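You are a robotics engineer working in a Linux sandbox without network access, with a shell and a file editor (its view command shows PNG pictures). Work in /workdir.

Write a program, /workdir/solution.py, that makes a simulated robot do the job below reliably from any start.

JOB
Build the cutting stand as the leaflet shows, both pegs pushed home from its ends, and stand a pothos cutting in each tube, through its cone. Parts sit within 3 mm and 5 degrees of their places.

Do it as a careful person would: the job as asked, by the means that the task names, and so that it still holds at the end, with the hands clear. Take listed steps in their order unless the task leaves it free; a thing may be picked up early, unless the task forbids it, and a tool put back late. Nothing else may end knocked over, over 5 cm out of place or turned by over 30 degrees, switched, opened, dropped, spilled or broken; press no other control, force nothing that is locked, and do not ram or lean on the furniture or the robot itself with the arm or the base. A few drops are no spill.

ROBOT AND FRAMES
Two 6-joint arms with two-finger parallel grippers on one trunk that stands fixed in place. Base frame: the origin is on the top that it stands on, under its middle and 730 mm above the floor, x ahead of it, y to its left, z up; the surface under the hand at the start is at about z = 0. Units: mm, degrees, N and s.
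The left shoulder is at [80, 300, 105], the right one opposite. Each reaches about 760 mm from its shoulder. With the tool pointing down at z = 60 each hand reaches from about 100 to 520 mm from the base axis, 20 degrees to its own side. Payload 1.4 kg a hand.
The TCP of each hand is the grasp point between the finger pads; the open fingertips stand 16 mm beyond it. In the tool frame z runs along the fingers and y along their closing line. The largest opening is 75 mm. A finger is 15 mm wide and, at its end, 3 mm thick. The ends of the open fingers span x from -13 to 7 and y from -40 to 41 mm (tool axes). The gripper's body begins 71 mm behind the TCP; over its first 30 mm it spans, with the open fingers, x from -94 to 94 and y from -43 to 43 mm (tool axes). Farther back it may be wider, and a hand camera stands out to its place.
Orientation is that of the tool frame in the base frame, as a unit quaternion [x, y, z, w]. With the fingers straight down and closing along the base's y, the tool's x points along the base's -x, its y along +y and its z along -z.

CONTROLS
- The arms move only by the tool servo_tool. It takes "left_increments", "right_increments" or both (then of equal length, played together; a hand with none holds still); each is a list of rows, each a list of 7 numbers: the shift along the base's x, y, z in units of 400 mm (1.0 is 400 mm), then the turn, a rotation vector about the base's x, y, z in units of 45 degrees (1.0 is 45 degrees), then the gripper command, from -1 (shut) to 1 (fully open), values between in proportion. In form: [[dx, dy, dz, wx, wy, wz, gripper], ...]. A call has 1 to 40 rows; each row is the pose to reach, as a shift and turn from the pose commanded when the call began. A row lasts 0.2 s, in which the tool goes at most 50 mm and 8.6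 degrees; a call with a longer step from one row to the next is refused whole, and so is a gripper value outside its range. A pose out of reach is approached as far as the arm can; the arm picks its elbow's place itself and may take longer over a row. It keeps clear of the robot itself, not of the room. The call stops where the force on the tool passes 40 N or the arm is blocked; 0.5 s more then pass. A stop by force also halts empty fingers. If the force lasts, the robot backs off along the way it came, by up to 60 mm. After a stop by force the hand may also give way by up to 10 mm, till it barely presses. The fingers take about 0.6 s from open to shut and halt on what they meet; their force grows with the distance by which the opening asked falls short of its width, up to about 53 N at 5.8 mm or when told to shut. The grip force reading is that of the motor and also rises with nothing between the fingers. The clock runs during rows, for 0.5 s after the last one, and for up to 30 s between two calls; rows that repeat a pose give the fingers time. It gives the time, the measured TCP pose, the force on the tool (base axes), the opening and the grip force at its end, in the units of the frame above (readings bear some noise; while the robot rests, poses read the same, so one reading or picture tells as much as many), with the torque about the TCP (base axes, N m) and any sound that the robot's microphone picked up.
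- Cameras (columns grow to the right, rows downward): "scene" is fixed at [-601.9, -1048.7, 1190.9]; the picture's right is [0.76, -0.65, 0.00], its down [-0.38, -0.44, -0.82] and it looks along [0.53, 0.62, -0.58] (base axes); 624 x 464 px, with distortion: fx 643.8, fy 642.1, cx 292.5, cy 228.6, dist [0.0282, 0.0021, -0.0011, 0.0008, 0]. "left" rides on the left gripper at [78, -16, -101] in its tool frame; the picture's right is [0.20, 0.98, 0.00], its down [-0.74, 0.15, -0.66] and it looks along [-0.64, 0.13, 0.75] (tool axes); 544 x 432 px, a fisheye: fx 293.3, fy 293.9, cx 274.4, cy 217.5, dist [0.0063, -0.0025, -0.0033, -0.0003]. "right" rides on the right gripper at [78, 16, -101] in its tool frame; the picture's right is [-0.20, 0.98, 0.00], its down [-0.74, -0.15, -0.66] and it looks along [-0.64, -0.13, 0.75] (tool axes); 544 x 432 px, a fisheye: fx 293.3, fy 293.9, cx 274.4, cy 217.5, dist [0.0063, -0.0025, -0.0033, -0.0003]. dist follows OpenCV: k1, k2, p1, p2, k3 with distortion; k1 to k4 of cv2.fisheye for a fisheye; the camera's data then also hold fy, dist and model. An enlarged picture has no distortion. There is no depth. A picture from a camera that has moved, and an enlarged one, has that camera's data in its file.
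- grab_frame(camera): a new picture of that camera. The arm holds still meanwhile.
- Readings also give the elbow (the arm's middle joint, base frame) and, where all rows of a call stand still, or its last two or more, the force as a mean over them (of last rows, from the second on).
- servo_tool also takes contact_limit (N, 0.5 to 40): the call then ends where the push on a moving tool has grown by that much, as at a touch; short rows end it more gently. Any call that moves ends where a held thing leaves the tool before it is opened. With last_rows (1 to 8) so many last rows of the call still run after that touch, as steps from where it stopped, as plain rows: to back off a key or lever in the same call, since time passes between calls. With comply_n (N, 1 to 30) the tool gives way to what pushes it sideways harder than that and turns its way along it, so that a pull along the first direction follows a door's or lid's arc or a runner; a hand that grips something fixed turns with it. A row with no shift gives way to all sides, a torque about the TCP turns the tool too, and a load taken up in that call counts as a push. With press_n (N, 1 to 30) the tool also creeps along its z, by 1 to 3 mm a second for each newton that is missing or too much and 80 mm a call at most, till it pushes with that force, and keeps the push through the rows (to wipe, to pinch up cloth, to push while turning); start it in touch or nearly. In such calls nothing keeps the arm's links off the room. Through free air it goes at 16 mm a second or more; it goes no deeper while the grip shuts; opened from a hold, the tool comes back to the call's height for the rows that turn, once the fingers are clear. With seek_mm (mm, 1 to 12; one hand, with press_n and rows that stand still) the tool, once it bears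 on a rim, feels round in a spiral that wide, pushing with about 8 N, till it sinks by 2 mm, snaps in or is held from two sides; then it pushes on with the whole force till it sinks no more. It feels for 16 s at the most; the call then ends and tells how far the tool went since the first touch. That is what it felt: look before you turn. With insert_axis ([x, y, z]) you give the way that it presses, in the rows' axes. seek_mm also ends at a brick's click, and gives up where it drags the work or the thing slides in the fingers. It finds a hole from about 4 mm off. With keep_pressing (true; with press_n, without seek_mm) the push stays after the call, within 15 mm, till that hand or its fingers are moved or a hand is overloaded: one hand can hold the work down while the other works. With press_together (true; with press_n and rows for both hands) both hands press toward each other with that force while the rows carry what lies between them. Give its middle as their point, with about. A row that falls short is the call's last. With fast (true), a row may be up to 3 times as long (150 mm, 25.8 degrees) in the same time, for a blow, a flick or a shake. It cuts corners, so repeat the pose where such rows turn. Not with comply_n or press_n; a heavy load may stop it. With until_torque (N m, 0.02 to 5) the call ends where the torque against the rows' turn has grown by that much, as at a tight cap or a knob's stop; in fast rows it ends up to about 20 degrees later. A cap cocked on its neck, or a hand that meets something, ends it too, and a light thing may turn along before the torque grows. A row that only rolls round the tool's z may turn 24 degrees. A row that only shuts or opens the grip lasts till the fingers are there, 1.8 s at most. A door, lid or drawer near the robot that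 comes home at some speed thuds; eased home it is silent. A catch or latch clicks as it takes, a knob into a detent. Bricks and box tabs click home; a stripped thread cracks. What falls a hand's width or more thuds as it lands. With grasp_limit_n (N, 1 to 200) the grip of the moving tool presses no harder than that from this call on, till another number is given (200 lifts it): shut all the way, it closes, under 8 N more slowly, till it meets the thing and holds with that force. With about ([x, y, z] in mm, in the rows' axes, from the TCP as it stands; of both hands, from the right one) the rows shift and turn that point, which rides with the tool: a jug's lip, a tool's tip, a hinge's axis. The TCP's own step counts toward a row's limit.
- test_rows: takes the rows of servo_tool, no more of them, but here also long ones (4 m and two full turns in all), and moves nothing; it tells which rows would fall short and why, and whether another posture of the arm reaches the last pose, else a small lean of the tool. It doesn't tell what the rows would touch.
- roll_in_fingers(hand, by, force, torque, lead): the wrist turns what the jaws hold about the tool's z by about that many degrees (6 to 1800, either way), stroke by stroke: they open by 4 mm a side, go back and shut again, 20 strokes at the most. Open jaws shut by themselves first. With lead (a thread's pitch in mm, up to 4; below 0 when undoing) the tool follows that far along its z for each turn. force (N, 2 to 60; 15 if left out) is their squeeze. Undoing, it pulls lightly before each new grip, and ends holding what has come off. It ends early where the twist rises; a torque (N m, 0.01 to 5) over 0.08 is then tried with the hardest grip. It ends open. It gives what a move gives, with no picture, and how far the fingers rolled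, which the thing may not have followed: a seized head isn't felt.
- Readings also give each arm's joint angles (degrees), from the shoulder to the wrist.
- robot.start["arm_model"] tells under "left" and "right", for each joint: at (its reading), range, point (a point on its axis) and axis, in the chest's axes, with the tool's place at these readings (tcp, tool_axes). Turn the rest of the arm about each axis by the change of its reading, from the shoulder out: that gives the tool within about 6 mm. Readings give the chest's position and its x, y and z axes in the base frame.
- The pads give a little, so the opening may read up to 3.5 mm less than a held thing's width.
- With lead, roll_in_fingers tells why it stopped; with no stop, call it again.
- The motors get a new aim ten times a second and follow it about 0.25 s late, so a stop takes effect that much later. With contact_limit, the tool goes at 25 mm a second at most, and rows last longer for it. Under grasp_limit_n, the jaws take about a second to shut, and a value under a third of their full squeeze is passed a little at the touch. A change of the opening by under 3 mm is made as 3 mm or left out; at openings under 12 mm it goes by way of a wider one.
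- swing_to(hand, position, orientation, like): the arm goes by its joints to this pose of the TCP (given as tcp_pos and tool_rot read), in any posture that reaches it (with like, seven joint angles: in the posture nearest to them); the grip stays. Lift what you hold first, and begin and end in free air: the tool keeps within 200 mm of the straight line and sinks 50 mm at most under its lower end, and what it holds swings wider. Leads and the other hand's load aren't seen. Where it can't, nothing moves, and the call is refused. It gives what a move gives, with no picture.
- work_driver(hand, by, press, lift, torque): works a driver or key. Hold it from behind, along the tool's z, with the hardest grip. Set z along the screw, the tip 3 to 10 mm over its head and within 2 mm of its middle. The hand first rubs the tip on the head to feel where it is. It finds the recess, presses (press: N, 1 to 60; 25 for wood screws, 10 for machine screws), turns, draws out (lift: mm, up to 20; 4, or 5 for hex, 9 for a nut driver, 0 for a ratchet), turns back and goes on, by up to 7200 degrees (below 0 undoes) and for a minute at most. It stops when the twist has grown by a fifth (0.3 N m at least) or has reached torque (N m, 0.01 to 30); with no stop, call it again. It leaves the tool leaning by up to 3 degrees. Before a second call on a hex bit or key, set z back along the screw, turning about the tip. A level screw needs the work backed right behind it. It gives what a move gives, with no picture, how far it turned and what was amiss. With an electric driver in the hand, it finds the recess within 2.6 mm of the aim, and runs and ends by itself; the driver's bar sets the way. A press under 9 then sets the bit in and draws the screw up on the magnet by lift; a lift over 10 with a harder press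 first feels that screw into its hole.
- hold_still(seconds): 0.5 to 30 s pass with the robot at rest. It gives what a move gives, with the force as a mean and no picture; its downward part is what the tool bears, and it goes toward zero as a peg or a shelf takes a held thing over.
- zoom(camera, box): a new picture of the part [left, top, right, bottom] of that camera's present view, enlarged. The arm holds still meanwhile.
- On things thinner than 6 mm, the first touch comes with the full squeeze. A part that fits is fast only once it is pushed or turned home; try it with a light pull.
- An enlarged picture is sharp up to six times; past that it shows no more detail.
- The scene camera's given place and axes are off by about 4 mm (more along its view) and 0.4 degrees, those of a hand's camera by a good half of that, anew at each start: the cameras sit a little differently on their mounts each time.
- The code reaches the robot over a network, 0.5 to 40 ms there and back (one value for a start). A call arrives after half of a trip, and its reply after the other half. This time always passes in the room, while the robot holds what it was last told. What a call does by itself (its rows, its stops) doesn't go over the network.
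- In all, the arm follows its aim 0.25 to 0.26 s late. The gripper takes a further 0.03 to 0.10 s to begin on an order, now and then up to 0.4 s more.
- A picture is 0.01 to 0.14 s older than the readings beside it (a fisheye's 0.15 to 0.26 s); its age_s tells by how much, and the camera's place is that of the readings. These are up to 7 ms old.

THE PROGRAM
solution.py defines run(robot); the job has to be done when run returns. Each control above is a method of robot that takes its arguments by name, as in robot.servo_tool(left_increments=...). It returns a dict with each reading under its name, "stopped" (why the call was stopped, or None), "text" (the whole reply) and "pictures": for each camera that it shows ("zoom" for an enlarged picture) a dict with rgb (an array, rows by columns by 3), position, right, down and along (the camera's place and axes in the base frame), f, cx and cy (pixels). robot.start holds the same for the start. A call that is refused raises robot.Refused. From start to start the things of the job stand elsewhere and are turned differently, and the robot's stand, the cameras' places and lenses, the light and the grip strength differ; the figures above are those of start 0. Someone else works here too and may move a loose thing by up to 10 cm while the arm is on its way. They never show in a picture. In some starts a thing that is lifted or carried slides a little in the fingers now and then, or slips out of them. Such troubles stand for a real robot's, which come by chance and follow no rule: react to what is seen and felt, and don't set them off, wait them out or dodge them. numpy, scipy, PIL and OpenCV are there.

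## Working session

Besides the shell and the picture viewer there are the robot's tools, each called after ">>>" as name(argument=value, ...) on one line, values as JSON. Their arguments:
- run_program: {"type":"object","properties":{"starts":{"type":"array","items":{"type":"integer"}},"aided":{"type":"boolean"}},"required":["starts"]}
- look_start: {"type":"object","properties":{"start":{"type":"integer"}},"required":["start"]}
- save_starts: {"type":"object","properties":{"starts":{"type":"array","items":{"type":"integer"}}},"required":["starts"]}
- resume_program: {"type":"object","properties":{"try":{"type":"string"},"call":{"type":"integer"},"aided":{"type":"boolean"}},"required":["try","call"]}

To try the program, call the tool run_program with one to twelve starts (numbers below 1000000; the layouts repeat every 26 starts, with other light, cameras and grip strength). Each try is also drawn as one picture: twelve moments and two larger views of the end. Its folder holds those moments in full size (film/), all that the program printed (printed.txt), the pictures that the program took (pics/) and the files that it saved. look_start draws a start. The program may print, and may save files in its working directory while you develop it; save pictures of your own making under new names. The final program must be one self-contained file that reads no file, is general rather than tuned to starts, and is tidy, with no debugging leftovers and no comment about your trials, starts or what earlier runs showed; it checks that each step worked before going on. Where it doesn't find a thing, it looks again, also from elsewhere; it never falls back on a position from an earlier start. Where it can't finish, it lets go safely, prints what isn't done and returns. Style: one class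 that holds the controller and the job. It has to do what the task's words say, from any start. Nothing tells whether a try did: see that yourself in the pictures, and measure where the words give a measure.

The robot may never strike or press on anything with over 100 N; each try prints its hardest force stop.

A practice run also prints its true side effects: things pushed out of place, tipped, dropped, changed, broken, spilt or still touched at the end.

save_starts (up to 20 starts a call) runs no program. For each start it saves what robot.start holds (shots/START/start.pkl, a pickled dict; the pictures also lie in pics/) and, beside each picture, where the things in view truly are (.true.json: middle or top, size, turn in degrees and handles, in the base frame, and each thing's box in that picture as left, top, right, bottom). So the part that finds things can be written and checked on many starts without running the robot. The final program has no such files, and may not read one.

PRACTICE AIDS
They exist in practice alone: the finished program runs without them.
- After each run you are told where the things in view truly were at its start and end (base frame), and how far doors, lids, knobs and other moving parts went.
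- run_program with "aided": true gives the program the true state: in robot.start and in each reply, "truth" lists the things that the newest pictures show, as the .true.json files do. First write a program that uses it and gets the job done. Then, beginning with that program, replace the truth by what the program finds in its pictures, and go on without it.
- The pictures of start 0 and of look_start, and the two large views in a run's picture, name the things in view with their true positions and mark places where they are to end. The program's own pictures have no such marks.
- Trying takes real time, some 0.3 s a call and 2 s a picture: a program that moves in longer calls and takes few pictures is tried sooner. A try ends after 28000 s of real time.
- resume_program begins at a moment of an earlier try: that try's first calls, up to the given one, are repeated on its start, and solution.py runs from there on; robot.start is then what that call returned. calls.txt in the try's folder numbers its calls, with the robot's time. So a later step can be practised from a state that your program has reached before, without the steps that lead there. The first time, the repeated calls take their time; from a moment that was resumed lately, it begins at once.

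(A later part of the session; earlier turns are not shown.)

```bash
cd /workdir; sed -n 370,830p core.py
```

```text
# ---------------------------------------------------------------- the job


def part(anchors, yaws, leans, depths, width, opening, symmetry=1, lift=25, force=200, thin=False, roll=0, upright=90):
    """A family of grips on a part, as tool poses in its frame. An anchor (x, z, cost) is the point between the pads.

    Lift is how far the part is raised when taken. A thin part is taken so that both corners of the pads cover it.
    A lean of more than upright costs more, as the hand's camera then sees little of the seat.
    """
    anchor, yaw, lean, depth = grid(np.arange(len(anchors)), yaws, leans, depths).T
    x, z, cost = np.array(anchors, float)[anchor.astype(int)].T
    cost = cost + depth / 8 + np.maximum(abs(lean) - upright, 0) / 15
    if thin:
        slant = np.radians(90 - abs(lean))
        depth = 16 + 7 * abs(np.tan(slant)) - (16 - depth) / np.cos(slant)
    grips = shift(x, 0, z) @ turn('y', roll) @ turn('z', yaw) @ turn('y', 180 - lean) @ shift(z=-depth)
    return Record(grips=grips, cost=cost, width=width, opening=opening, force=force,
                  symmetry=turn('z', np.arange(0, 360, 360 / symmetry)), lift=lift)


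ALONG_STEM = (-135, -120, -105, -90, -75, -60, 45, 60, 75, 90, 105, 120, 135)
# The first family of each kind is the usual one; the others serve in tight spots and for parts that have fallen over.
GRIPS = {
    'upright': [part([(0, 66, 0), (0, 84, 0.4), (0, 100, 1)], (90,), np.arange(-80, 81, 10), (0,), 14, 36, 2, lift=35),
                part([(0, 62, 0)], (0,), np.arange(-130, 131, 5), (10.5, 12.5, 15), 54, 75, 2)],
    'rail': [part([(0, 8, 0), (-35, 8, 1), (35, 8, 1), (-70, 8, 3), (70, 8, 3)], (0,), np.arange(-60, 61, 6), (6, 9, 12), 54, 75, 2)],
    'peg': [part([(-14, 9, 0), (-14, 12, 1)], (0, 180), np.arange(-70, 71, 7), (7, 9.5, 12), 16, 32),
            part([(-14, 9, 0.5)], (0, 180), np.arange(-180, 180, 9), (9.5, 12, 15), 16, 25),
            part([(0, 5, 1)], (90, 270), np.arange(-180, 180, 9), (9, 12, 15, 18), 46, 58),
            part([(6, 5, 1), (14, 5, 1.5)], (0, 180), np.arange(-70, 71, 7), (12, 14, 17), 10, 20)],
    'plate': [part([(0, 25, 0), (0, 28, 0.8)], (90,), np.arange(20, 65, 2), (4, 7, 10), 70, 75, lift=28),
              part([(0, 22, 1)], (90,), np.arange(-135, 136, 5), (8, 14, 16, 18), 70, 75, lift=28)],
    'tube': [part([(0, 98, 0)], (0,), np.arange(-70, 81, 10), (1, 5), 30, 52, 24, force=25, upright=35),
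             part([(0, 96, 0.5), (0, 70, 1)], (0,), np.arange(-130, 131, 10), (2, 7), 30, 42, 24, force=25)],
    'cone': [part([(0, 26, 0)], (0,), np.arange(-70, 81, 10), (0, 6), 44, 64, 24, force=25, upright=35),
             part([(0, 25, 1)], (0,), np.arange(-180, 180, 10), (3, 10, 14), 44, 54, 24, force=25)],
    'cutting': [part([(0, 142, 0), (0, 130, 0.6)], np.arange(0, 360, 15), ALONG_STEM, (4, 8, 11, 13.5), 6, 22, lift=30, thin=True),
                part([(0, z, 1 + abs(z - 130) / 50) for z in range(15, 160, 20)], np.arange(0, 360, 15), ALONG_STEM,
                     (9, 13.5), 6, 15, lift=30, thin=True)],
}
# One finger behind a peg's head and the other behind its tenon squeeze the peg home.
SQUEEZE = part([(-14, 9.5, 0), (-14, 11, 0.5), (-14, 12.5, 1)], (90, 270), np.arange(-42, 43, 6), (16,), 32, 70, roll=-6)


def entry(depth, push, slides=(), tilt=(0, 0), last=0, lookout=(0, 0, 0), foot=((0, 0, 0),), frame=np.eye(4), leeway=(2.5, 5), speed=20):
    """How a part goes into its seat: how deep, with what push, and how far short of it the hand lets go.

    A tight fit is begun tilted, so that one corner dips in, and slides over the rim through points (x, y, push along x, push along y).
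    The z of the frame is the way out. From the lookout, beside the way in, the hand measures both; the foot goes in first.
    It counts as seated where the pictures show its foot within the leeway, along the way and across it.
    """
    return Record(depth=depth, push=push, slides=np.array(slides, float), tilt=np.array(tilt, float), last=last,
                  lookout=shift(*lookout), foot=np.array(foot, float), frame=frame, leeway=leeway, speed=speed)


ENTRIES = {
    'upright': entry(15, 2.5, [(-2.5, -3.5, 0, 0), (2, -3.5, 2, 0), (0, -3.5, -0.8, 0), (0, -3.5, 0, 0), (0, 2, 0, 1.5)], (3, 3.5)),
    'rail': entry(36, 4.5, [(-2.5, -3.5, 0, 0), (6, -3.5, 2, 0), (-6, -3.5, -2, 0), (0, -3.5, 0, 0), (0, 5, 0, 2)], (0, -3.5),
                  foot=[(x, 0, 0) for x in MORTISES], leeway=(2.5, 6)),
    'peg': entry(27, 1.2, [(-2, 0, 0, 0), (2, 0, 2, 0), (0, 0, -0.8, 0)], (5, 0), 16, (0, 0, 10), [(22, 0, 4)],
                 axes((0, 1, 0), (0, 0, -1), (-1, 0, 0), (22, 0, 4)), (6, 5)),
    'plate': entry(10, 2, [(-4, -3.5, 0, 0), (4, -3.5, 1.5, 0), (0.5, -3.5, 0.3, 0), (0.5, 3.5, 0.3, 1)], (5, 2.5),
                   lookout=(0, -22, 5), frame=turn('z', 90), speed=9),
    'tube': entry(83, 1.2, leeway=(3, 6)),
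    'cone': entry(12, 1, leeway=(3, 5)),
    'cutting': entry(118, 0.2, last=2, foot=[(0, 0, 0), (0, 0, 92)], leeway=(12, 16)),
}
HOVER, FAIR_COST, DETOUR = 48, 11, 2
WEIGHTS = {'rail': 0.18, 'upright': 0.04, 'plate': 0.09, 'tube': 0.05, 'cone': 0.025}
ANY_YAW = turn('z', np.arange(0, 360, 15))
# How parts can lie when they have fallen over, those first that are the soonest put right.
TUMBLES = {
    'upright': [turn('y', 90), turn('x', 90)],
    'peg': [turn('x', 90), turn('x', -90), turn('y', -90), turn('x', 180)],
    'plate': [turn('x', -90), turn('x', 90)],
    'tube': [turn('y', 90)],
    'cone': [turn('y', 60), turn('y', 90), turn('x', 180)],
}


def rests(kind):
    """The poses in which a thing can rest on the origin, the proper one first."""
    out = [np.eye(4)]
    for R in TUMBLES.get(kind, ()):
        points = apply(R, SHAPES[kind].edges[:, :3])
        out.append(shift(*-(points.min(0) + points.max(0) * (1, 1, 0)) * (0.5, 0.5, 1)) @ R)
    return out


def lying(T):
    """How a cutting is set down: it keeps its roll and lies as low as it can."""
    roll = np.degrees(np.arctan2(T[2, 1], -T[2, 0]))
    poses = turn('y', np.arange(45, 135)) @ turn('z', -roll) @ shift(z=-STEM / 2)
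    heights = apply(poses, CUTTING_OUTLINE)[..., 2]
    i = (-heights.min(1)).argmin()
    return shift(z=5 - heights[i].min()) @ poses[i]


# The leaflet's steps, with the seats in the frame of the base board.
STEPS = {
    'upright': [shift(x, 0, 9) for x in MORTISES],
    'rail': [shift(z=86)],
    'peg': [turn('z', yaw) @ shift(-174.5, 0, 101) for yaw in (0, 180)],
    'plate': [shift(0, SLOT_Y, 14)],
    'tube': [shift(x, 0, 18) for x in HOLES],
    'cone': [shift(x, 0, 111) for x in HOLES],
    'cutting': [shift(x, 0, 23) for x in HOLES],
}

# What stands on the table: how many, and the least score and share of edges that tell one.
INVENTORY = {'board': (1, 0.3, 0.55), 'leaflet': (1, 0.25, 0.5), 'block': (1, 0.45, 0.35), 'carton': (1, 0.2, 0.45), 'rail': (1, 0.35, 0.6),
             'rack': (1, 0.28, 0.4), 'cone': (4, 0.55, 0.4), 'peg': (2, 0.45, 0.4), 'tube': (4, 0.25, 0.5), 'cutting': (4, 0, 0.5),
             'upright': (2, 0.25, 0.5), 'plate': (1, 0.25, 0.5)}
SOUGHT = list(INVENTORY)[1:-2]
WARMTHS = {'upright': 0.12, 'rail': 0.12, 'peg': 0.22, 'plate': 0.3}
IN_RACK = [('upright', shift(-75, 0, 7)), ('upright', shift(-15, 0, 7)), ('plate', shift(60, 0, 12))]

# ---------------------------------------------------------------- pictures

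WIDE = (110, 10, 440, 290)
# How far a fit may stray from the expected pose, as a shift and a turn.
STANDING, LOOSE, FALLEN = (5, 5, 1, 0.5, 0.5, 5), (5, 5, 1.2, 2, 2, 1.5), (6, 6, 6, 10, 10, 10)
SLIDING, SWIVELLING, SEATED = (2, 0.6, 2, 0.7, 2.5, 0.7), (2, 0.6, 2, 0.7, 2.5, 4), (1.5, 1.5, 1.5, 1.5, 1.5, 1.5)


def camera_pose(picture):
    return axes(picture['right'], picture['down'], picture['along'], picture['position'])


def lens_pixels(lens, X):
    """Where points of a camera's frame fall in its plain picture."""
    k = lens['dist']
    if lens['model'] == 'fisheye':
        angle = np.arctan2(norm(X[..., :2]), X[..., 2])
        xy = unit(X[..., :2]) * (angle * (1 + k[0] * angle ** 2 + k[1] * angle ** 4))[..., None]
    else:
        xy = X[..., :2] / np.maximum(X[..., 2:], 1)
        xy = xy * (1 + k[0] * (xy ** 2).sum(-1, keepdims=True))
    return xy * lens['f'] + (lens['cx'], lens['cy'])


def make_view(picture, C, blockers, doubt):
    image = cv2.GaussianBlur(picture['rgb'].astype(np.uint16) * 64, (0, 0), 0.8)
    return Record(image=image, f=picture['f'], C=C, centre=np.array([picture['cx'], picture['cy']]),
                  size=np.array(image.shape[1::-1]), blockers=blockers, doubt=picture['f'] * np.radians(doubt))


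def tones(view):
    """How light, how warm and how green each pixel is."""
    r, g, b = cv2.split(cv2.log(view.image.astype(np.float32) / 64 + 10))
    return cv2.merge([(r + g + b) / 3, r - b, g - np.maximum(r, b)])


def pixels(view, X):
    return X[..., :2] / np.maximum(X[..., 2:], 1e-2) * view.f + view.centre


def sample(image, uv):
    u = uv.reshape(len(uv), -1, 2).astype(np.float32)
    out = cv2.remap(image, u, None, cv2.INTER_LINEAR, borderMode=cv2.BORDER_REPLICATE)
    return out.reshape(uv.shape[:-1] + image.shape[2:])


def shows(view, points, blockers):
    uv = pixels(view, apply(inverse(view.C), points))
    return (uv > 0).all(1) & (uv < view.size).all(1) & ~hidden(view.C[:3, 3], points, view.blockers + blockers)


def outline(form, eye):
    """A shape's edges with the sides of its round walls, for an eye in the shape's frame."""
    out = [form.edges]
    for W, (z0, r0, z1, r1) in form.walls:
        x, y, z = apply(inverse(W), eye)
        cosine = (r0 + (r1 - r0) * (z - z0) / (z1 - z0)) / max(np.hypot(x, y), 1e-6)
        if abs(cosine) < 0.95:
            for a in np.arctan2(y, x) + np.arccos(cosine) * np.array([-1, 1]):
                out.append(moved_edges(line((r0 * np.cos(a), r0 * np.sin(a), z0), (r1 * np.cos(a), r1 * np.sin(a), z1)), W))
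    return np.vstack(out)


def visible_edges(view, form, T, blockers=(), gap=5):
    """Points on the visible edges, their pixels and normals, and how a move of the shape shifts them."""
    M = inverse(view.C) @ T
    edges = outline(form, inverse(M)[:3, 3])
    X = apply(M, edges[:, :3])
    uv = pixels(view, X)
    tangent = pixels(view, X + 0.1 * edges[:, 3:] @ M[:3, :3].T) - uv
    inside = (X[:, 2] > 15) & (uv > 4).all(1) & (uv < view.size - 5).all(1)
    count = np.floor(np.cumsum(7 * norm(tangent) * inside) / gap)
    i = np.flatnonzero(inside & (np.diff(count, prepend=-1) > 0))
    i = i[~hidden(view.C[:3, 3], apply(T, edges[i, :3]), moved(form.opaque, T, -0.2) + list(blockers) + view.blockers)]
    points, X, normal = edges[i, :3], X[i], unit(tangent[i])[:, ::-1] * (1, -1)
    slope = view.f / X[:, 2:] * np.c_[normal, -(normal * X[:, :2]).sum(1) / X[:, 2]] @ M[:3, :3]
    return points, uv[i], normal, np.c_[slope, np.radians(np.cross(points, slope))]


def nearest_edges(view, uv, normal, reach):
    """How far along each normal the picture has an edge, and how clear it is."""
    steps = np.arange(-reach - 2, reach + 3)
    along = normal[:, ::-1] * (1, -1)
    colour = sample(view.image, uv[:, None, None] + steps[:, None, None] * normal[:, None, None]
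                    + np.array([-2, 0, 2])[:, None] * along[:, None, None]).mean(2) / 64
    slope = (colour[:, 2:] - colour[:, :-2]) / 2
    strength = np.sqrt(slope.mean(2) ** 2 + 2 * (slope[..., 0] - slope[..., 2]) ** 2) / (colour.mean((1, 2))[:, None] + 12)
    a, b, c = strength[:, :-2], strength[:, 1:-1], strength[:, 2:]
    steps = steps[2:-2]
    merit = np.where((b >= a) & (b > c) & (b > 0.012), np.minimum(b, 0.06) ** 0.5 * np.exp(-(steps / (0.8 * reach)) ** 2), 0)
    best = np.arange(len(uv)), merit.argmax(1)
    a, b, c = a[best], b[best], c[best]
    return steps[best[1]] + 0.5 * (a - c) / np.minimum(a - 2 * b + c, -1e-9), np.where(merit[best] > 0, np.minimum(b / 0.03, 1), 0)


def best_nudge(view, form, T, blockers):
    """The shift of a picture, within the doubt about its camera's aim, at which it suits a shape best."""
    nudges = grid(span(3, 0.4), span(3, 0.4))
    u, v = np.degrees(nudges * view.doubt / view.f).T
    poses = view.C @ turn('y', u) @ turn('x', -v) @ inverse(view.C) @ T
    return nudges[(match(view, form, T, poses, 3, blockers) - 0.006 * norm(nudges) ** 2).argmax()] * view.doubt


def fit(views, form, T, expected, spread, blockers=(), reaches=(9, 6, 4, 3, 2, 2)):
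    """Moves a shape from T until its edges lie on those of the pictures; spread holds it near the expected pose.

    Of several pictures, each may be nudged by as much as its camera's aim is in doubt.
    """
    result, doubts = Record(T=T, share=0.0, count=0, information=np.zeros((6, 6))), [view.doubt * (len(views) > 1) for view in views]
    nudges = np.array([best_nudge(view, form, T, blockers) if doubt else (0, 0) for view, doubt in zip(views, doubts)])
    spread = np.r_[spread, np.repeat(doubts, 2) + 0.001]
    for reach in reaches:
        rows = []
        for view, nudge, own in zip(views, nudges, np.eye(len(views))):
            _, uv, normal, J = visible_edges(view, form, T, blockers)
            if len(uv):
                rows.append(np.c_[J, np.kron(own, normal), np.transpose(nearest_edges(view, uv + nudge, normal, reach))])
        if not rows:
            return result
        rows = np.vstack(rows)
        J, offset, clear = rows[:, :-2], rows[:, -2], rows[:, -1]
        strayed, step = np.r_[untwist(inverse(expected) @ T), nudges.ravel()], np.zeros(len(spread))
        prior = np.diag(max(1, len(rows) / len(views) / 12) / spread ** 2)
        for scale in (0.6, 0.36, 0.24, 0.18):
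            weight = clear / (1 + ((offset - J @ step) / max(scale * reach, 0.4)) ** 2) ** 2
            information = J.T @ (J * weight[:, None])
            step = np.linalg.solve(information + prior, J.T @ (weight * offset) - prior @ strayed)
        T, nudges = T @ twist(step[:6]), nudges + step[6:].reshape(-1, 2)
    good = (abs(offset - J @ step) < 1) & (clear > 0)
    return Record(T=T, share=good.mean(), count=int(good.sum()), information=information[:6, :6])


def edge_maps(view, tolerance):
    """For each of eight directions, how well an edge of that direction shows near each pixel."""
    light, warmth, _ = cv2.split(cv2.GaussianBlur(tones(view), (0, 0), 0.7))
    channels = [light, 2 * warmth]
    slopes = [(cv2.Sobel(c, -1, 1, 0) / 8, cv2.Sobel(c, -1, 0, 1) / 8) for c in channels]
    size = 2 * int(tolerance / 2) + 1
    maps = []
    for a in np.arange(8) * np.pi / 8:
        c, s = float(np.cos(a)), float(np.sin(a))
        m = cv2.magnitude(*[x * c + y * s for x, y in slopes]) - 1.5 * cv2.magnitude(*[y * c - x * s for x, y in slopes])
        m = cv2.GaussianBlur(cv2.dilate(np.clip((m - 0.005) / 0.03, 0, 1), np.ones((size, size))), (0, 0), tolerance / 2)
        maps.append(m - 0.7 * cv2.blur(m, (8 * size + 1, 8 * size + 1)))
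    return np.array(maps)


def match(view, form, T, poses, tolerance, blockers=()):
    """How well the edges of a shape, as seen at T, suit the picture at each of the poses."""
    points, _, normal, _ = visible_edges(view, form, T, blockers)
    if not len(points):
        return np.zeros(len(poses))
    pick = slice(None, None, len(points) // 120 + 1)
    direction = np.round(np.arctan2(normal[pick, 1], normal[pick, 0]) / np.pi * 8).astype(int) % 8
    uv = np.round(pixels(view, apply(inverse(view.C) @ poses, points[pick]))).astype(int)
    inside = (uv >= 0).all(2) & (uv < view.size).all(2)
    uv = np.clip(uv, 0, view.size - 1)
    return (edge_maps(view, tolerance)[direction, uv[..., 1], uv[..., 0]] * inside).mean(1)


def best_fit(views, form, expected, poses, scores, spread, blockers=()):
    """Fits a shape from the expected pose and from the best few others, one of which has to suit clearly better to be taken."""
    best, scores = fit(views, form, expected, expected, spread, blockers), scores.copy()
    marks, bar = corners(form.solids)[::3], best.share + 0.06
    scores[norm(apply(poses, marks) - apply(best.T, marks)).max(1) < 2] = -9
    for _ in range(3):
        if best.share > 0.85:
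            break
        T = poses[scores.argmax()]
        found = fit(views, form, T, T @ twist(untwist(inverse(T) @ expected).clip(np.negative(spread), spread)), spread, blockers)
        if found.share > bar:
            best, bar = found, found.share
        scores[norm(apply(poses, marks) - apply(T, marks)).max(1) < 4] = -9
    return best


def locate(views, form, T, doubt, spread, blockers=()):
    """Finds a shape that may be shifted and turned on its level by about doubt mm."""
    body = corners(moved(form.solids, T))
    middle = flat(*(body.min(0) + body.max(0))[:2] / 2, yaw_of(T))
    reach, step = norm(body[:, :2] - middle[:2, 3]).max(), max(doubt / 7, 0.5)
    turns = span(min(np.degrees(doubt / reach), 12), np.degrees(1.5 * step / reach)) if len(form.yaws) > 1 or abs(T[2, 2]) < 0.9 else (0,)
    poses = middle @ flat(*grid(span(doubt, step), span(doubt, step), turns).T) @ inverse(middle) @ T
    scores = sum((match(v, form, T, poses, max(3, step * v.f / norm(v.C[:3, 3] - T[:3, 3])), blockers) for v in views), np.zeros(len(poses)))
    return best_fit(views, form, T, poses, scores, spread, blockers)


def locate_along(views, form, T, way, blockers):
    """Finds a shape that is at T or may have stopped short of it by up to the way."""
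    poses = shift(*np.outer(way, np.linspace(0, 1, int(norm(way) / 1.5) + 2))) @ T
    return best_fit(views, form, T, poses, sum(match(v, form, T, poses, 4, blockers) for v in views), SEATED, blockers)


def locate_held(view, form, tool, grip, doubt, spread, blockers):
    """Finds a shape that may have slid and turned between the fingers by about doubt mm; gives its pose in the tool frame."""
    pads = turn('y', np.degrees(np.arctan2(grip[0, 2], grip[2, 2])))
    held, T, step = joined([(form, inverse(pads) @ grip)]), tool @ pads, doubt / 7
    x, z, angle = grid(span(doubt, step), span(doubt, step), span(doubt, step * 1.4)).T
    poses = T @ shift(x, 0, z) @ turn('y', angle)
    found = best_fit([view], held, T, poses, match(view, held, T, poses, max(3, step * view.f / 150), blockers), spread, blockers)
    found.T = inverse(tool) @ found.T @ inverse(pads) @ grip
    found.share *= min(found.count / 40, 1)
    return found


def warmth(views, form, T, blockers):
    """How warm the colour is where the views would show a shape."""
    points = apply(T, balls(form.solids, 5)[:, :3])
    values = np.concatenate([sample(tones(v), pixels(v, apply(inverse(v.C), points)))[shows(v, points, blockers), 1] for v in views])
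    return np.median(values) if len(values) else 0.0


# ---------------------------------------------------------------- maps
# A map shows a level plane from above, put together from many views; rows run along x, columns along y.

TABLE = (np.array([0, -960]), np.array([800, 880]))
CELL = 2.0


def onto_plane(view, image, z, region):
    scale = image.shape[1] / view.size[0]
    centre = (view.centre + 0.5) * scale - 0.5
    M = inverse(view.C) @ shift(*region[0], z)
    H = np.array([[view.f * scale, 0, centre[0]], [0, view.f * scale, centre[1]], [0, 0, 1]]) @ (M[:3, [1, 0, 3]] * (CELL, CELL, 1))
    size = ((region[1] - region[0]) / CELL).astype(int)
    return cv2.warpPerspective(image, H, (size[1], size[0]), flags=cv2.INTER_LINEAR | cv2.WARP_INVERSE_MAP)


def coarse_rays(view):
    """The lines of sight through every eighth pixel, and the shape of their picture."""
    rows, columns = view.size[::-1] // 8
    uv = (grid(np.arange(rows), np.arange(columns))[:, ::-1] + 0.5) * view.size[0] / columns
    return unit(np.c_[(uv - view.centre) / view.f, np.ones(len(uv))] @ view.C[:3, :3].T), (rows, columns)


def trust(view, z, blockers):
    """A small picture of how well each part of a view shows the plane."""
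    eye, (rays, size) = view.C[:3, 3], coarse_rays(view)
    steep = np.maximum(-rays[:, 2], 1e-3)
    length = (eye[2] - z) / steep
    weight = steep / (1 + (length / view.f / 1.2) ** 3) * (steep > 0.2) * ~hidden(eye, eye + rays * length[:, None], view.blockers + blockers)
    return cv2.erode(weight.reshape(size).astype(np.float32), np.ones((3, 3)), borderType=cv2.BORDER_CONSTANT, borderValue=0)


def overhead(views, z, region, blockers):
    """The mean tones on a plane, its edges as vectors of twice their angle, and how well it was seen."""
    total, weights = 0, 1e-4
    for view in views:
        weight = onto_plane(view, trust(view, z, blockers), z, region)
        tone = onto_plane(view, tones(view), z, region)
        gx, gy = (cv2.Sobel(tone[..., :2], -1, *order) / 8 for order in ((0, 1), (1, 0)))
        xx, yy, xy = (product[..., 0] + product[..., 1] for product in (gx * gx, gy * gy, gx * gy))
        power = xx + yy + 0.025 ** 2
        total = total + weight[..., None] * cv2.merge([*cv2.split(tone), (xx - yy) / power, 2 * xy / power])
        weights = weights + weight
    total /= weights[..., None]
    total[weights < 2e-3, :3] = np.median(total[weights >= 2e-3, :3], 0) if (weights >= 2e-3).any() else 0
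    return total


def from_above(form, rest):
    """A shape that has fallen over, reduced to its outline at half its height."""
    solids, offsets = moved(form.solids, rest), span(120, 1)
    level = apply(rest, form.edges[:, :3])[:, 2].max() / 2
    inside = np.min([distance(s, grid(offsets, offsets, (level,))) for s in solids], 0).reshape(len(offsets), -1) < 0.5
    contour = max(cv2.findContours(inside.T.astype(np.uint8), cv2.RETR_EXTERNAL, cv2.CHAIN_APPROX_NONE)[0], key=len)
    points = cv2.approxPolyDP(contour, 1.2, True)[:, 0] + offsets[0]
    return shape([loop([(*p, level) for p in points], 0)], solids, level=level, tint=form.tint, yaws=np.arange(0, 360, 8))


def spot(views, form, region, count, blockers, base=0.0):
    """The likeliest poses of a shape that stands at the height base, each with its score."""
    chart = overhead(views, base + form.level, region, blockers)
    reach = norm(corners(form.solids)[:, :2]).max()
    step = CELL * (2 if reach > 60 else 1)
    chart = cv2.resize(chart, None, fx=CELL / step, fy=CELL / step, interpolation=cv2.INTER_AREA)
    offsets = span(reach + 14, step)
    cells = grid(offsets, offsets, (form.level - 1,))
    rim = form.edges[(abs(form.edges[:, 2] - form.level) < 1.5) & (abs(form.edges[:, 5]) < 0.1)]
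    scores, yaws = np.zeros(chart.shape[:2], np.float32), np.zeros(chart.shape[:2])
    for yaw in form.yaws:
        index = np.round((apply(turn('z', yaw), rim[:, :3])[:, :2] - offsets[0]) / step).astype(int)
        kernel = np.zeros((len(offsets),) * 2, complex)
        np.add.at(kernel, tuple(index.T), -np.exp(2j * np.radians(yaw)) * (rim[:, 3] + 1j * rim[:, 4]) ** 2 / len(rim))
        score = cv2.filter2D(chart[..., 3], -1, kernel.real) + cv2.filter2D(chart[..., 4], -1, kernel.imag)
        if form.tint:
            depth = np.min([distance(s, cells) for s in moved(form.solids, turn('z', yaw))], 0).reshape(kernel.shape)
            inner, outer = depth < 0, (depth > 3) & (depth < 14)
            contrast = cv2.filter2D(chart[..., :3] @ np.float32(form.tint), -1, inner / inner.sum() - outer / outer.sum())
            score = (score + 0.1) * np.clip(contrast / np.dot(form.tint, form.tint), 0, 1.2)
        yaws[score > scores] = yaw
        scores = np.maximum(scores, score)
    places = grid(*[np.arange(n) for n in scores.shape]) * step + region[0] + (step - CELL) / 2
    scores, found = scores.ravel(), []
    for _ in range(count):
        i = scores.argmax()
        found.append((flat(*places[i], yaws.flat[i]) @ shift(z=base), scores[i]))
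        scores[norm(places - places[i]) < min(1.5 * reach, 50)] = 0
    return found


# ---------------------------------------------------------------- cuttings

# Marks on a cutting that look green, with their weights; those below zero lie just beside it.
CUTTING_MARKS = np.vstack([
    grid((0,), (0,), np.linspace(2, STEM, 16), (1,)), [(0, 8, 171, 1), (0, 0, -5, -1), (0, 0, -10, -0.5), (0, -3, 174, -0.5)],
    np.c_[apply(LEAF, grid((-14, 0, 14), (0,), (8, 17, 26, 35))), np.full(12, 0.5)],
    np.c_[apply(LEAF, [(0, 0, 52)]), 1]])


def green_maps(views, blockers, printed):
    """For each view, how green its pixels are and how far they see. Printed things, and the room beyond the table, have green of their own."""
    out = []
    for view in views:
        eye, (rays, size) = view.C[:3, 3], coarse_rays(view)
        depth = 1000 * free_share(eye, eye + 1000 * rays, view.blockers + blockers)
        if printed is not None:
            depth[hidden(eye, eye + 1000 * rays, printed) | (eye[2] + 1000 * rays[:, 2] > 0)] = 0
        depth = cv2.resize(cv2.erode(depth.reshape(size).astype(np.float32), np.ones((3, 3))), tuple(view.size), interpolation=cv2.INTER_NEAREST)
        out.append(cv2.merge([np.clip(10 * tones(view)[..., 2] - 0.4, 0, 1) * (depth > 0), depth]))
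    return out


def softened(chart, blur, grow=3):
    return cv2.merge([cv2.GaussianBlur(cv2.dilate(chart[..., 0], np.ones((grow, grow))), (0, 0), blur), chart[..., 1]])


def green_marks(views, maps, poses):
    """For each mark of a cutting at each of the poses: how much green the views show there, and how many of them see it."""
    points, green, count = apply(poses, CUTTING_MARKS[:, :3]), 0, 0
    for view, chart in zip(views, maps):
        X = apply(inverse(view.C), points)
        found = cv2.remap(chart, pixels(view, X).astype(np.float32), None, cv2.INTER_LINEAR)
        seen = found[..., 1] > norm(X)
        green, count = green + found[..., 0] * seen, count + seen
    return green, count


def greenness(views, maps, poses):
    """How well a cutting at each of the poses suits the views."""
    green, count = green_marks(views, maps, poses)
    return (green + 0.1) / (count + 0.3) @ CUTTING_MARKS[:, 3] / CUTTING_MARKS[:, 3].clip(0).sum()
```

```bash
cd /workdir; sed -n 830,1290p core.py
```

```text
def green_share(views, maps, T):
    """The share of a cutting's marks in sight that look green; less if few are in sight."""
    green, count = green_marks(views, [softened(m, 0.3) for m in maps], T[None])
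    weight = CUTTING_MARKS[:, 3].clip(0)
    return float(green[0] @ weight / max(count[0] @ weight, 4))


def fit_cutting(views, maps, T, pivot, spread, rng, lying=False):
    """Shifts a cutting and turns it about a pivot, by about the spread, to where it suits the views best."""
    doubt = max(spread[:3])
    mean, scatter, cutting = np.zeros(6), np.diag(np.array(spread, float)) ** 2, inverse(pivot) @ T
    for blur in (doubt, doubt / 2, 1.0):
        soft = [softened(m, blur * v.f / norm(v.C[:3, 3] - T[:3, 3]), 1) for v, m in zip(views, maps)]
        for _ in range(7):
            steps = rng.multivariate_normal(mean, scatter, 300)
            poses = pivot @ twist(steps) @ cutting
            lowest = apply(poses, CUTTING_OUTLINE)[..., 2].min(1)
            scores = greenness(views, soft, poses) - 0.002 * norm(steps / spread) ** 2 * (not lying)
            best = steps[np.argsort(scores + lying * (0.01 * lowest.clip(max=0) - 0.001 * lowest.clip(0, 25)))[-30:]]
            mean, scatter = best.mean(0), 0.4 * scatter + 0.8 * np.cov(best.T)
    T = pivot @ twist(mean) @ cutting
    return T, greenness(views, [softened(m, 0.3) for m in maps], T[None])[0]


def fit_lying_cutting(views, maps, T, doubt, rng):
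    T, score = fit_cutting(views, maps, T, T @ shift(z=STEM / 2), doubt * np.array([1, 1, 1, 0.6, 0.6, 3]), rng, True)
    return shift(z=max(2.7 - apply(T, CUTTING_OUTLINE[:2])[:, 2].min(), 0)) @ T, score


def fit_standing_cutting(views, maps, seat, rng):
    """Finds a cutting that leans in its cone, or has stopped short on its way in."""
    n, neck = 6000, shift(z=92)
    lean = twist(np.c_[rng.normal(0, 3, (n, 2)), rng.exponential(60, n) * (rng.random(n) < 0.3), rng.normal(0, 5, (n, 2)), np.zeros(n)])
    poses = seat @ neck @ lean @ turn('z', rng.uniform(0, 360, n)) @ inverse(neck)
    order = np.argsort(-greenness(views, [softened(m, 5) for m in maps], poses))[:3]
    return max((fit_cutting(views, maps, T, T @ neck, np.array([3, 3, 6, 3, 3, 15]), rng) for T in poses[order]), key=lambda result: result[1])


def stem_guesses(view, chart):
    """Poses for a cutting along each thin green line of a view."""
    size = int(11 * view.f / (1.3 * view.C[2, 3])) | 1
    mask = (chart[..., 0] > 0.5).astype(np.uint8)
    leaves = cv2.dilate(cv2.morphologyEx(mask, cv2.MORPH_OPEN, np.ones((size, size))), np.ones((size, size)))
    lines = cv2.HoughLinesP(mask & ~leaves, 1, np.pi / 360, 4 * size, minLineLength=5 * size, maxLineGap=2 * size)
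    kept, heights = [], grid((3, 12, 25, 45, 60, 80, 100), (3, 12, 24, 40, 55))
    for ends in sorted([] if lines is None else lines.reshape(-1, 2, 2), key=lambda e: -norm(e[1] - e[0])):
        if all(abs(np.linalg.det([unit(k[1] - k[0]), ends.mean(0) - k[0]])) > size for k in kept):
            kept.append(ends)
    out = []
    for ends in kept + [k[::-1] for k in kept]:
        rays = np.c_[(ends - view.centre) / view.f, (1, 1)] @ view.C[:3, :3].T
        points = view.C[:3, 3] + rays * ((heights - view.C[2, 3]) / rays[:, 2])[..., None]
        way = unit(points[:, 1] - points[:, 0])
        along = turn('z', np.degrees(np.arctan2(way[:, 1], way[:, 0]))) @ turn('y', np.degrees(np.arccos(way[:, 2])))
        poses = np.vstack([shift(*points[:, 0].T) @ along, shift(*points[:, 1].T) @ along @ shift(z=-STEM)])
        poses = (poses[:, None] @ turn('z', np.arange(0, 360, 30))).reshape(-1, 4, 4)
        out.append(poses[apply(poses, CUTTING_OUTLINE)[..., 2].min(1) > -12])
    return out


def spot_cuttings(views, maps, region, count, rng):
    """The likeliest poses of lying cuttings, each with its score."""
    soft = [softened(m, 2) for m in maps]
    guesses = [poses[greenness(views, soft, poses).argmax()] for v, m in zip(views, maps) for poses in stem_guesses(v, m)]
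    guesses = np.array([T for T in guesses if ((T[:2, 3] > region[0] - 80) & (T[:2, 3] < region[1] + 80)).all()])
    found = []
    for _ in range(count if len(guesses) else 0):
        order = np.argsort(-greenness(views, soft, guesses))[:3]
        found.append(max((fit_lying_cutting(views, maps, guesses[i], 4, rng) for i in order), key=lambda result: result[1]))
        for view, *charts in zip(views, maps, soft):
            erase_cutting(view, charts, found[-1][0])
    return found


def erase_cutting(view, charts, T):
    """Takes the green of a cutting that is accounted for out of a view's maps."""
    X = apply(inverse(view.C) @ T, CUTTING_OUTLINE)
    if (X[:, 2] > 30).all():
        uv, mask = pixels(view, X).astype(np.int32), np.zeros(view.size[::-1], np.uint8)
        cv2.fillPoly(mask, [uv[2:]], 1)
        cv2.polylines(mask, [uv], False, 1, int(11 * view.f / X[:, 2].mean()) + 1)
        for chart in charts:
            chart[..., 0] *= 1 - mask


class Builder:
    def __init__(self, robot):
        self.robot = robot
        self.reply = robot.start
        self.rng = np.random.default_rng(0)
        self.lenses = robot.start['pictures']
        self.arms = {}
        for hand, side in SIDE.items():
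            arm = self.arms[hand] = Record(
                nominal=shift(60, 300 * side), errors=ERROR_MEAN.copy(), spring=np.zeros(6), bearing=np.zeros(6), play=0.0,
                opening=FULL_OPENING, asked=FULL_OPENING, held=None, grip=None, move=None, read=None)
            arm.foot = arm.nominal
            arm.read = self.read_joints(hand)
            arm.mount = inverse(frames(arm.nominal, arm.read)[-1]) @ camera_pose(self.lenses[hand])
        self.scene_pose = camera_pose(self.lenses['scene'])
        self.things, self.serial, self.board = [], 0, None
        self.room, self.searching = POLE + moved(WALL, shift(x=705)), False
        self.tabletop = grid((60,), (-330, 330))

    # ------------------------------------------------------------ where the arms are

    def read_joints(self, hand):
        """The motors' angles, sharpened by the finer reading of the TCP."""
        q, side, foot = self.reply[hand + '_joint angles'], -SIDE[hand], self.arms[hand].nominal
        a = np.array([side * q[0], q[1], q[3], q[4], side * (q[5] - 90), side * q[6]])
        places = frames(foot, a + 0.01 * np.eye(7, 6, -1))[-1][:, :3, 3]
        J = (places[1:] - places[0]).T / 0.01
        return a + np.linalg.solve(J.T @ J + 2 * np.eye(6), J.T @ (self.reply[hand + '_tcp_pos'] - places[0]))

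    def joints(self, hand):
        """The true angles of the links."""
        arm = self.arms[hand]
        return arm.read + joint_errors(arm.errors, arm.read, self.payload(hand)) + np.eye(6)[0] * arm.play * arm.errors[PLAY]

    def payload(self, hand):
        held = self.arms[hand].held
        return WEIGHTS.get(held.kind, 0.0) if held else 0.0

    def tool(self, hand, a=None):
        return frames(self.arms[hand].foot, self.joints(hand) if a is None else a)[-1]

    def camera(self, hand, a=None):
        arm = self.arms[hand]
        return self.tool(hand, a) @ arm.mount @ twist(arm.errors[MOUNT])

    def solve(self, hand, T):
        return joints_for(self.arms[hand].foot, T)

    def slack(self, hand, a):
        """Degrees left to the nearest joint limit or to the stretched arm; negative beyond reach."""
        a = a - self.arms[hand].errors[ZEROS]
        return np.nan_to_num(np.minimum(np.minimum(a - LOW, HIGH - a).min(-1), (a[..., 2] - 22) / 2), nan=-99)

    def arm_solids(self, hand, camera=True, a=None, opening=None):
        links = frames(self.arms[hand].foot, self.joints(hand) if a is None else a)
        bodies = LINKS + [hand_solids(hand, opening or self.arms[hand].opening, camera)]
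        return [s for body, T in zip(bodies, links) for s in moved(body, T)]

    # ------------------------------------------------------------ where the things are

    def add(self, kind, T, host=None):
        self.serial += 1
        self.things.append(Record(serial=self.serial, kind=kind, T=T, host=host, seat=None, views=None, lost=False, moves=0, mishaps=0))
        return self.things[-1]

    def put(self, thing, T):
        """Notes a new pose for a thing and for all that sits in it."""
        for other in self.things:
            if other.host is thing:
                other.T = T @ inverse(thing.T) @ other.T
        thing.T = T

    def solids(self, things):
        return [s for t in things for s in moved(SHAPES[t.kind].solids, t.T)]

    def known(self, *without):
        return [t for t in self.things if not t.lost and t not in without]

    def blockers(self, *without):
        return [s for t in self.known(*without) for s in moved(SHAPES[t.kind].opaque, t.T, -0.6)]

    def other_arm(self, hand, parked_if_free):
        other = OTHER[hand]
        return self.arm_solids(other, a=parked(other) if parked_if_free and not self.arms[other].held else None)

    def obstacles(self, hand, without=(), other_parked=False):
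        things = [t for t in self.things if t is not self.arms[hand].held and t not in without]
        unseen = LOW_THINGS * self.searching + TALL_THINGS * bool(self.missing('leaflet') or self.missing('carton'))
        return self.room + unseen + self.solids(things) + moved(self.other_arm(hand, other_parked), np.eye(4), 8)

    # ------------------------------------------------------------ keeping clear

    def clearance(self, *arguments, **options):
        return self.gaps(*arguments, **options).min(1)

    def gaps(self, hand, a, obstacles, opening=None, load=None, floor=0.0, far=40.0):
        """For each posture, the gaps between the arm with its load and each obstacle; the last one is to the table and itself."""
        if len(a) > 300:
            return np.concatenate([self.gaps(hand, half, obstacles, opening, load, floor, far) for half in np.array_split(a, 2)])
        out = np.full((len(a), len(obstacles) + 1), float(far))
        if not len(a):
            return out
        arm = self.arms[hand]
        links = frames(arm.foot, a)
        tip = hand_balls(hand, arm.opening if opening is None else opening)
        tip = tip if load is None else np.vstack([tip, load])
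        bodies = LINK_BALLS[1:] + [tip]
        points = np.concatenate([apply(T, b[:, :3]) for T, b in zip(links[1:], bodies)], 1)
        radii = np.concatenate([b[:, 3] for b in bodies])
        gaps = np.minimum(points[..., 2] - radii - floor, far)
        for T, link in zip(links[:3], LINKS):
            local = apply(inverse(T) @ links[-1], tip[:, :3]).reshape(-1, 3)
            gap = np.min([distance(s, local) for s in link], 0).reshape(len(a), -1) - tip[:, 3] - 6
            gap[:, (tip[:, 2] < -90) & (tip[:, 0] < 0) & (link is LINKS[2])] = far
            gaps[:, -len(tip):] = np.minimum(gaps[:, -len(tip):], gap)
        out[:, -1] = gaps.min(1)
        points, radii = points.reshape(-1, 3), np.tile(radii, len(a))
        x, y, z = np.ascontiguousarray(points.T)
        reach = radii + far
        for s, column in zip(obstacles, out.T):
            (cx, cy, cz), (ex, ey, ez) = s.T[:3, 3], abs(s.T[:3, :3]) @ s.half
            i = np.flatnonzero(abs(y - cy) < ey + reach)
            i = i[(abs(z[i] - cz) < ez + reach[i]) & (abs(x[i] - cx) < ex + reach[i])]
            if len(i):
                np.minimum.at(column, i // gaps.shape[1], distance(s, points[i]) - radii[i])
        return out

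    def load(self, hand):
        arm = self.arms[hand]
        return balls(moved(SHAPES[arm.held.kind].solids, arm.grip), 9) if arm.held else None

    def travel_of(self, hand, a):
        """The length of each step of a chain of postures, at the part of the hand that goes farthest."""
        marks = apply(self.tool(hand, a), [(0, 0, 16), (90, 0, -105), (-95, 0, -170)])
        return norm(np.diff(marks, axis=0)).max(1)

    def between(self, hand, a, b, step=14):
        length = self.travel_of(hand, np.linspace(a, b, 6)).sum()
        return np.linspace(a, b, int(length / step) + 2)

    def rising(self, hand, a, height):
        """Postures that take the TCP straight up, the hand leaning outward only as far as the joints ask."""
        T, out, lean = self.tool(hand, a), [a], 0.0
        sideways = turn('z', a[0])
        for z in np.arange(10, height + 9.9, 10):
            leans = lean + np.arange(0, 9)
            poses = shift(*T[:3, 3]) @ shift(z=z) @ sideways @ turn('y', -leans) @ inverse(sideways) @ shift(*-T[:3, 3]) @ T
            options = self.solve(hand, poses)
            fine = np.flatnonzero(self.slack(hand, options) >= min(5, self.slack(hand, a) - 0.5))
            if not len(fine):
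                break
            lean = leans[fine[0]]
            out.append(options[fine[0]])
        return np.array(out)

    def escaping(self, hand, a, obstacles, load):
        """Postures that take the hand, step by step, to where it has the most room, and then up."""
        out, steps = [a], shift(*10 * unit(grid((-1, 0, 1), (-1, 0, 1), (1, 0.1))).T)
        for _ in range(10):
            options = self.solve(hand, steps @ self.tool(hand, out[-1]))
            options = options[self.slack(hand, options) >= min(2, self.slack(hand, a))]
            gaps = self.clearance(hand, options, obstacles, load=load)
            if not len(options) or gaps.max() > 35:
                break
            out.append(options[gaps.argmax()])
        return np.array(out[:-1] + list(self.rising(hand, out[-1], 80)))

    def find_way(self, hand, goal):
        """A chain of postures to the goal, clear of everything known, and its gaps; None if there is no way."""
        start, obstacles, load = self.joints(hand), self.obstacles(hand), self.load(hand)
        ends = self.gaps(hand, np.array([start, goal]), obstacles, load=load)
        if ends[1].min() < -3:
            return None
        ends = np.minimum(ends, np.maximum(ends.min(1, keepdims=True), 4)) - 2
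        ups = [self.rising(hand, a, 160) for a in (start, goal)]

        def drawn_in(a, share):
            return a + share * (np.array([a[0], -15, 68, 68, 0, a[5]]) - a)

        def routes():
            yield [start, goal]
            for i, j in ((0, 5), (5, 0), (5, 5), (10, 10), (16, 16)):
                yield [*ups[0][:i + 1:2], *ups[1][:j + 1:2][::-1]]
            for s, t in ((0.3, 0.3), (0.6, 0.6), (1, 0.4), (0.4, 1), (1, 1)):
                yield [start, drawn_in(start, s), drawn_in(goal, t), goal]
            outs = [self.escaping(hand, a, obstacles, load) for a in (start, goal)]
            yield from ([*first, *last[::-1]] for first in (ups[0][:9], outs[0]) for last in (ups[1][:9], outs[1]))
            for _ in range(50):
                first, last = (up[:self.rng.integers(1, 18):2] if self.rng.random() < 0.5 else out for up, out in zip(ups, outs))
                vias = [drawn_in(a, self.rng.uniform(0.1, 1)) + self.rng.normal(size=6) * (12, 10, 10, 15, 20, 30) for a in (first[-1], last[-1])]
                yield [*first, *np.clip(vias, LOW + (8, 8, 35, 8, 8, 8), HIGH - 8), *last[::-1]]

        for margin, slope in ((30, 0.25), (14, 0.06)):
            for route in routes():
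                a = np.vstack([start] + [self.between(hand, p, q)[1:] for p, q in zip(route, route[1:])])
                gone = np.r_[0, np.cumsum(self.travel_of(hand, a))][:, None]
                need = np.minimum(margin, np.minimum(ends[0] + slope * gone, ends[1] + slope * (gone[-1] - gone)))
                if (self.gaps(hand, a[1::4], obstacles, load=load) >= need[1::4]).all():
                    gaps = self.gaps(hand, a, obstacles, load=load)
                    if (gaps >= need).all():
                        return a[1:], gaps[1:].min(1)
        return None

    # ------------------------------------------------------------ moving

    def bearing(self, hand, a):
        """How far the aims have to lead the motors to bear the held thing."""
        out = np.zeros(np.shape(a))
        out[..., 1:5] = GIVE[1:5] * (gravity_torques(a) - gravity_torques(a, self.payload(hand)))
        return out

    def command(self, hand, aims, **options):
        """Sends aims, given as motor angles, one a row; arm.spring is how far the last aim leads the motors besides the bearing."""
        arm = self.arms[hand]
        chain = np.vstack([arm.read + arm.spring + arm.bearing, np.clip(aims + self.bearing(hand, aims), LOW - 1, HIGH + 1)])
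        poses = frames(arm.nominal, chain)[-1]
        steps = untwist(inverse(poses[:-1]) @ poses[1:])
        counts = np.maximum(norm(steps[:, :3]) / 47, norm(steps[:, 3:]) / 8.2).astype(int) + 1
        chain = np.vstack([np.linspace(a, b, n + 1)[1:] for a, b, n in zip(chain, chain[1:], counts)])
        while len(chain):
            start, poses = frames(arm.nominal, arm.read + arm.spring + arm.bearing)[-1], frames(arm.nominal, chain[:40])[-1]
            turns = untwist(poses @ inverse(start))[:, 3:]
            count = 1 + np.cumprod(norm(np.diff(turns, axis=0)) < 8.5).sum()
            rows = np.c_[(poses - start)[:, :3, 3] / 400, turns / 45, np.full(len(poses), 2 * arm.asked / FULL_OPENING - 1)]
            self.take_reply(self.robot.servo_tool(**{hand + '_increments': rows[:count].tolist()}, **options))
            stopped = self.reply['stopped']
            arm.bearing = self.bearing(hand, arm.read) * (not stopped)
            arm.spring = (chain[count - 1] - arm.read - arm.bearing) * (not stopped)
            if arm.held and not self.holds(arm.move):
                self.lose(hand)
            if stopped and 'left the tool' not in stopped:
                raise RuntimeError(f'the {hand} arm was stopped: {stopped}')
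            chain = chain[abs(chain[:count] - arm.read).max(1).argmin() + 1 if stopped else count:] if arm.held or not stopped else ()

    def lose(self, hand):
        """Notes that a thing has left the hand, and where it is likely to have landed."""
        arm = self.arms[hand]
        thing, arm.held = arm.held, None
        below = [T for T in (arm.move.take.stations[0], arm.move.leave.stations[0] @ arm.move.turn) if norm((T - thing.T)[:2, 3]) < 20]
        thing.T, thing.lost = below[0] if below else shift(z=-corners(self.solids([thing]))[:, 2].min()) @ thing.T, True
        thing.host = self.host_of(thing)
        self.set_fingers(hand, arm.move.part.opening)
        raise RuntimeError(f'the {thing.kind} slipped out of the {hand} hand')

    def take_reply(self, reply):
        self.reply = reply
        for hand, arm in self.arms.items():
            before, arm.read = arm.read, self.read_joints(hand)
            arm.spring = arm.spring + before - arm.read
            arm.play = np.clip(arm.play - (arm.read[0] - before[0]) / arm.errors[PLAY], -1, 1)
            arm.opening = reply[hand + '_grip_width']
            if arm.held:
                arm.held.T = self.tool(hand) @ arm.grip

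    def motor_angles(self, hand, a):
        return a - joint_errors(self.arms[hand].errors, a, self.payload(hand))

    def follow(self, hand, postures, speed):
        """Goes through a chain of postures, easing in and out, with the aims ahead by the friction."""
        arm = self.arms[hand]
        postures = np.vstack([self.joints(hand), postures])
        turns = norm(untwist(inverse(self.tool(hand, postures[:-1])) @ self.tool(hand, postures[1:]))[:, 3:])
        clock = np.r_[0, np.cumsum(np.maximum(self.travel_of(hand, postures) / speed, turns / 26) + 1e-6)]
        count = int(clock[-1] / 0.2) + 3
        pace = np.minimum(np.minimum(np.arange(1, count + 1), np.arange(count, 0, -1)), 3)
        times = np.r_[0, np.cumsum(pace)] / pace.sum() * clock[-1]
        a = self.motor_angles(hand, np.array([np.interp(times, clock, column) for column in postures.T]).T)
        lead, aims = np.clip(arm.spring, -FRICTION, FRICTION), []
        for last, now in zip(a, a[1:]):
            lead = np.clip(lead + 3 * (now - last), -0.8 * FRICTION, 0.8 * FRICTION)
            aims.append(now + lead)
        self.command(hand, np.array(aims))

    def go(self, hand, goal):
        """Goes to a posture, slowly where the way is narrow."""
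        way = self.find_way(hand, goal)
        if way:
            self.follow(hand, way[0], np.clip(5 * way[1], 45, 190))
        return bool(way)

    def go_to(self, hand, T):
        if not (self.park(OTHER[hand]) and self.go(hand, self.reach(hand, T))):
            raise RuntimeError(f'the {hand} arm finds no free way')

    def reach(self, hand, poses):
        a = self.solve(hand, poses)
        if np.isnan(a).any():
            raise RuntimeError(f'the {hand} arm cannot reach that far')
        return a

    def glide(self, hand, T, speed=35):
        """Takes the tool to a pose on the straight way."""
        here = self.tool(hand)
        step = untwist(inverse(here) @ T)
        shares = np.linspace(0, 1, int(max(norm(step[:3]) / 4, norm(step[3:]) / 2)) + 2)[1:, None]
        self.follow(hand, self.reach(hand, here @ twist(shares * step)), speed)

    def wiggle(self, hand, postures, strengths=GENTLE):
        """Goes through postures, one a row, with a shake that overcomes the friction of the joints and of a tight fit."""
        shake = (strengths * (-1) ** np.arange(len(strengths)))[:, None] * SHAKE
        self.command(hand, self.motor_angles(hand, postures) + shake)
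        self.arms[hand].play = 0.0

    def pressing(self, hand, poses, point, force):
        """The postures to aim at, so that the tool stays at these poses while a point of it presses with a force."""
        a = self.reach(hand, poses)
        levers = np.stack([apply(self.tool(hand, a + d), point) - apply(poses, point) for d in 0.01 * np.eye(6)], -2) / np.radians(10)
        return a + GIVE * (levers * np.asarray(force)[..., None, :]).sum(-1)

    def settle(self, hand, T, tolerance=1.2, points=((0, 0, 0),), tries=3):
        """Shakes the joints free of their friction, in free air, until these points of the tool are where the pose puts them."""
        arm = self.arms[hand]
        for _ in range(tries):
            self.wiggle(hand, self.reach(hand, T), FADING)
            arm.spring *= np.interp(abs(arm.spring), (0.2, 0.8), (0.65, 0.15))
            if norm(apply(self.tool(hand), points) - apply(T, points)).max() < tolerance:
                return True
        return False

    def set_fingers(self, hand, opening, **options):
        arm = self.arms[hand]
        arm.asked = opening
        self.command(hand, np.tile(arm.read + arm.spring, (4, 1)), **options)

    def park(self, hand):
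        """Takes a free hand out of the way."""
        return bool(self.arms[hand].held) or abs(self.joints(hand) - parked(hand)).max() < 4 or self.go(hand, parked(hand))

    def begin_search(self):
        """Lifts both hands, as far as the way up is free, and from now on keeps them above anything that may stand on the table."""
        for hand in SIDE if not self.searching else ():
            a = self.rising(hand, self.joints(hand), 200 - self.tool(hand)[2, 3])
            gaps = self.gaps(hand, a, self.obstacles(hand, [t for t in self.things if t.lost]))
            a = a[1:np.cumprod((gaps >= np.minimum(gaps[0] - 2, 5)).all(1)).sum()]
            if len(a):
                self.follow(hand, a, 80)
        self.searching = True

    # ------------------------------------------------------------ looking

    def look(self, camera, points=None, pad=10, frame=None):
        """An enlarged picture that holds the points."""
        lens = self.lenses[camera]
        size = np.array(lens['rgb'].shape[1::-1])
        C = self.scene_pose if camera == 'scene' else self.camera(camera)
        if frame is None:
            uv = lens_pixels(lens, apply(inverse(C), points))
            low, high = np.clip(uv.min(0) - pad, 0, size - 60), np.clip(uv.max(0) + pad, 60, size)
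            grow = np.maximum(130 - (high - low), 0) / 2
            frame = np.r_[np.maximum(low - grow, 0), np.minimum(high + grow, size)]
        reply = self.robot.zoom(camera=camera, box=[int(v) for v in frame])
        blockers = [s for hand in SIDE for s in moved(self.arm_solids(hand, hand != camera), np.eye(4), 1 if hand == camera else 5)]
        return make_view(reply['pictures']['zoom'], C, blockers + POLE, 0 if points is None else 0.2)

    def in_sight(self, hand, a, points, blockers=(), frame=(15, 15, 529, 417)):
        """For each posture, which of the points the hand's camera would see."""
        arm = self.arms[hand]
        tool, C = self.tool(hand, a), self.camera(hand, a)
        uv = lens_pixels(self.lenses[hand], apply(inverse(C), points))
        seen = (uv > frame[:2]).all(-1) & (uv < frame[2:]).all(-1)
        local = apply(inverse(tool), points).reshape(-1, 3)
        seen &= ~hidden(arm.mount[:3, 3], local, hand_solids(hand, arm.opening, False)).reshape(seen.shape)
        links = frames(arm.foot, a)
        for k in np.flatnonzero(seen.any(1)) if blockers else ():
            body = moved(LINKS[0], links[0][k]) + moved(LINKS[1][:1], links[1][k])
            seen[k, seen[k]] = ~hidden(C[k, :3, 3], points[seen[k]], body + blockers)
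        return seen

    def tour(self, hand, postures):
        """Goes to each of the postures in turn, the nearest first, and rests there."""
        if postures:
            self.park(OTHER[hand])
        while postures:
            here = self.joints(hand)
            if self.go(hand, postures.pop(int(np.argmin([abs(a - here).max() for a in postures])))):
```

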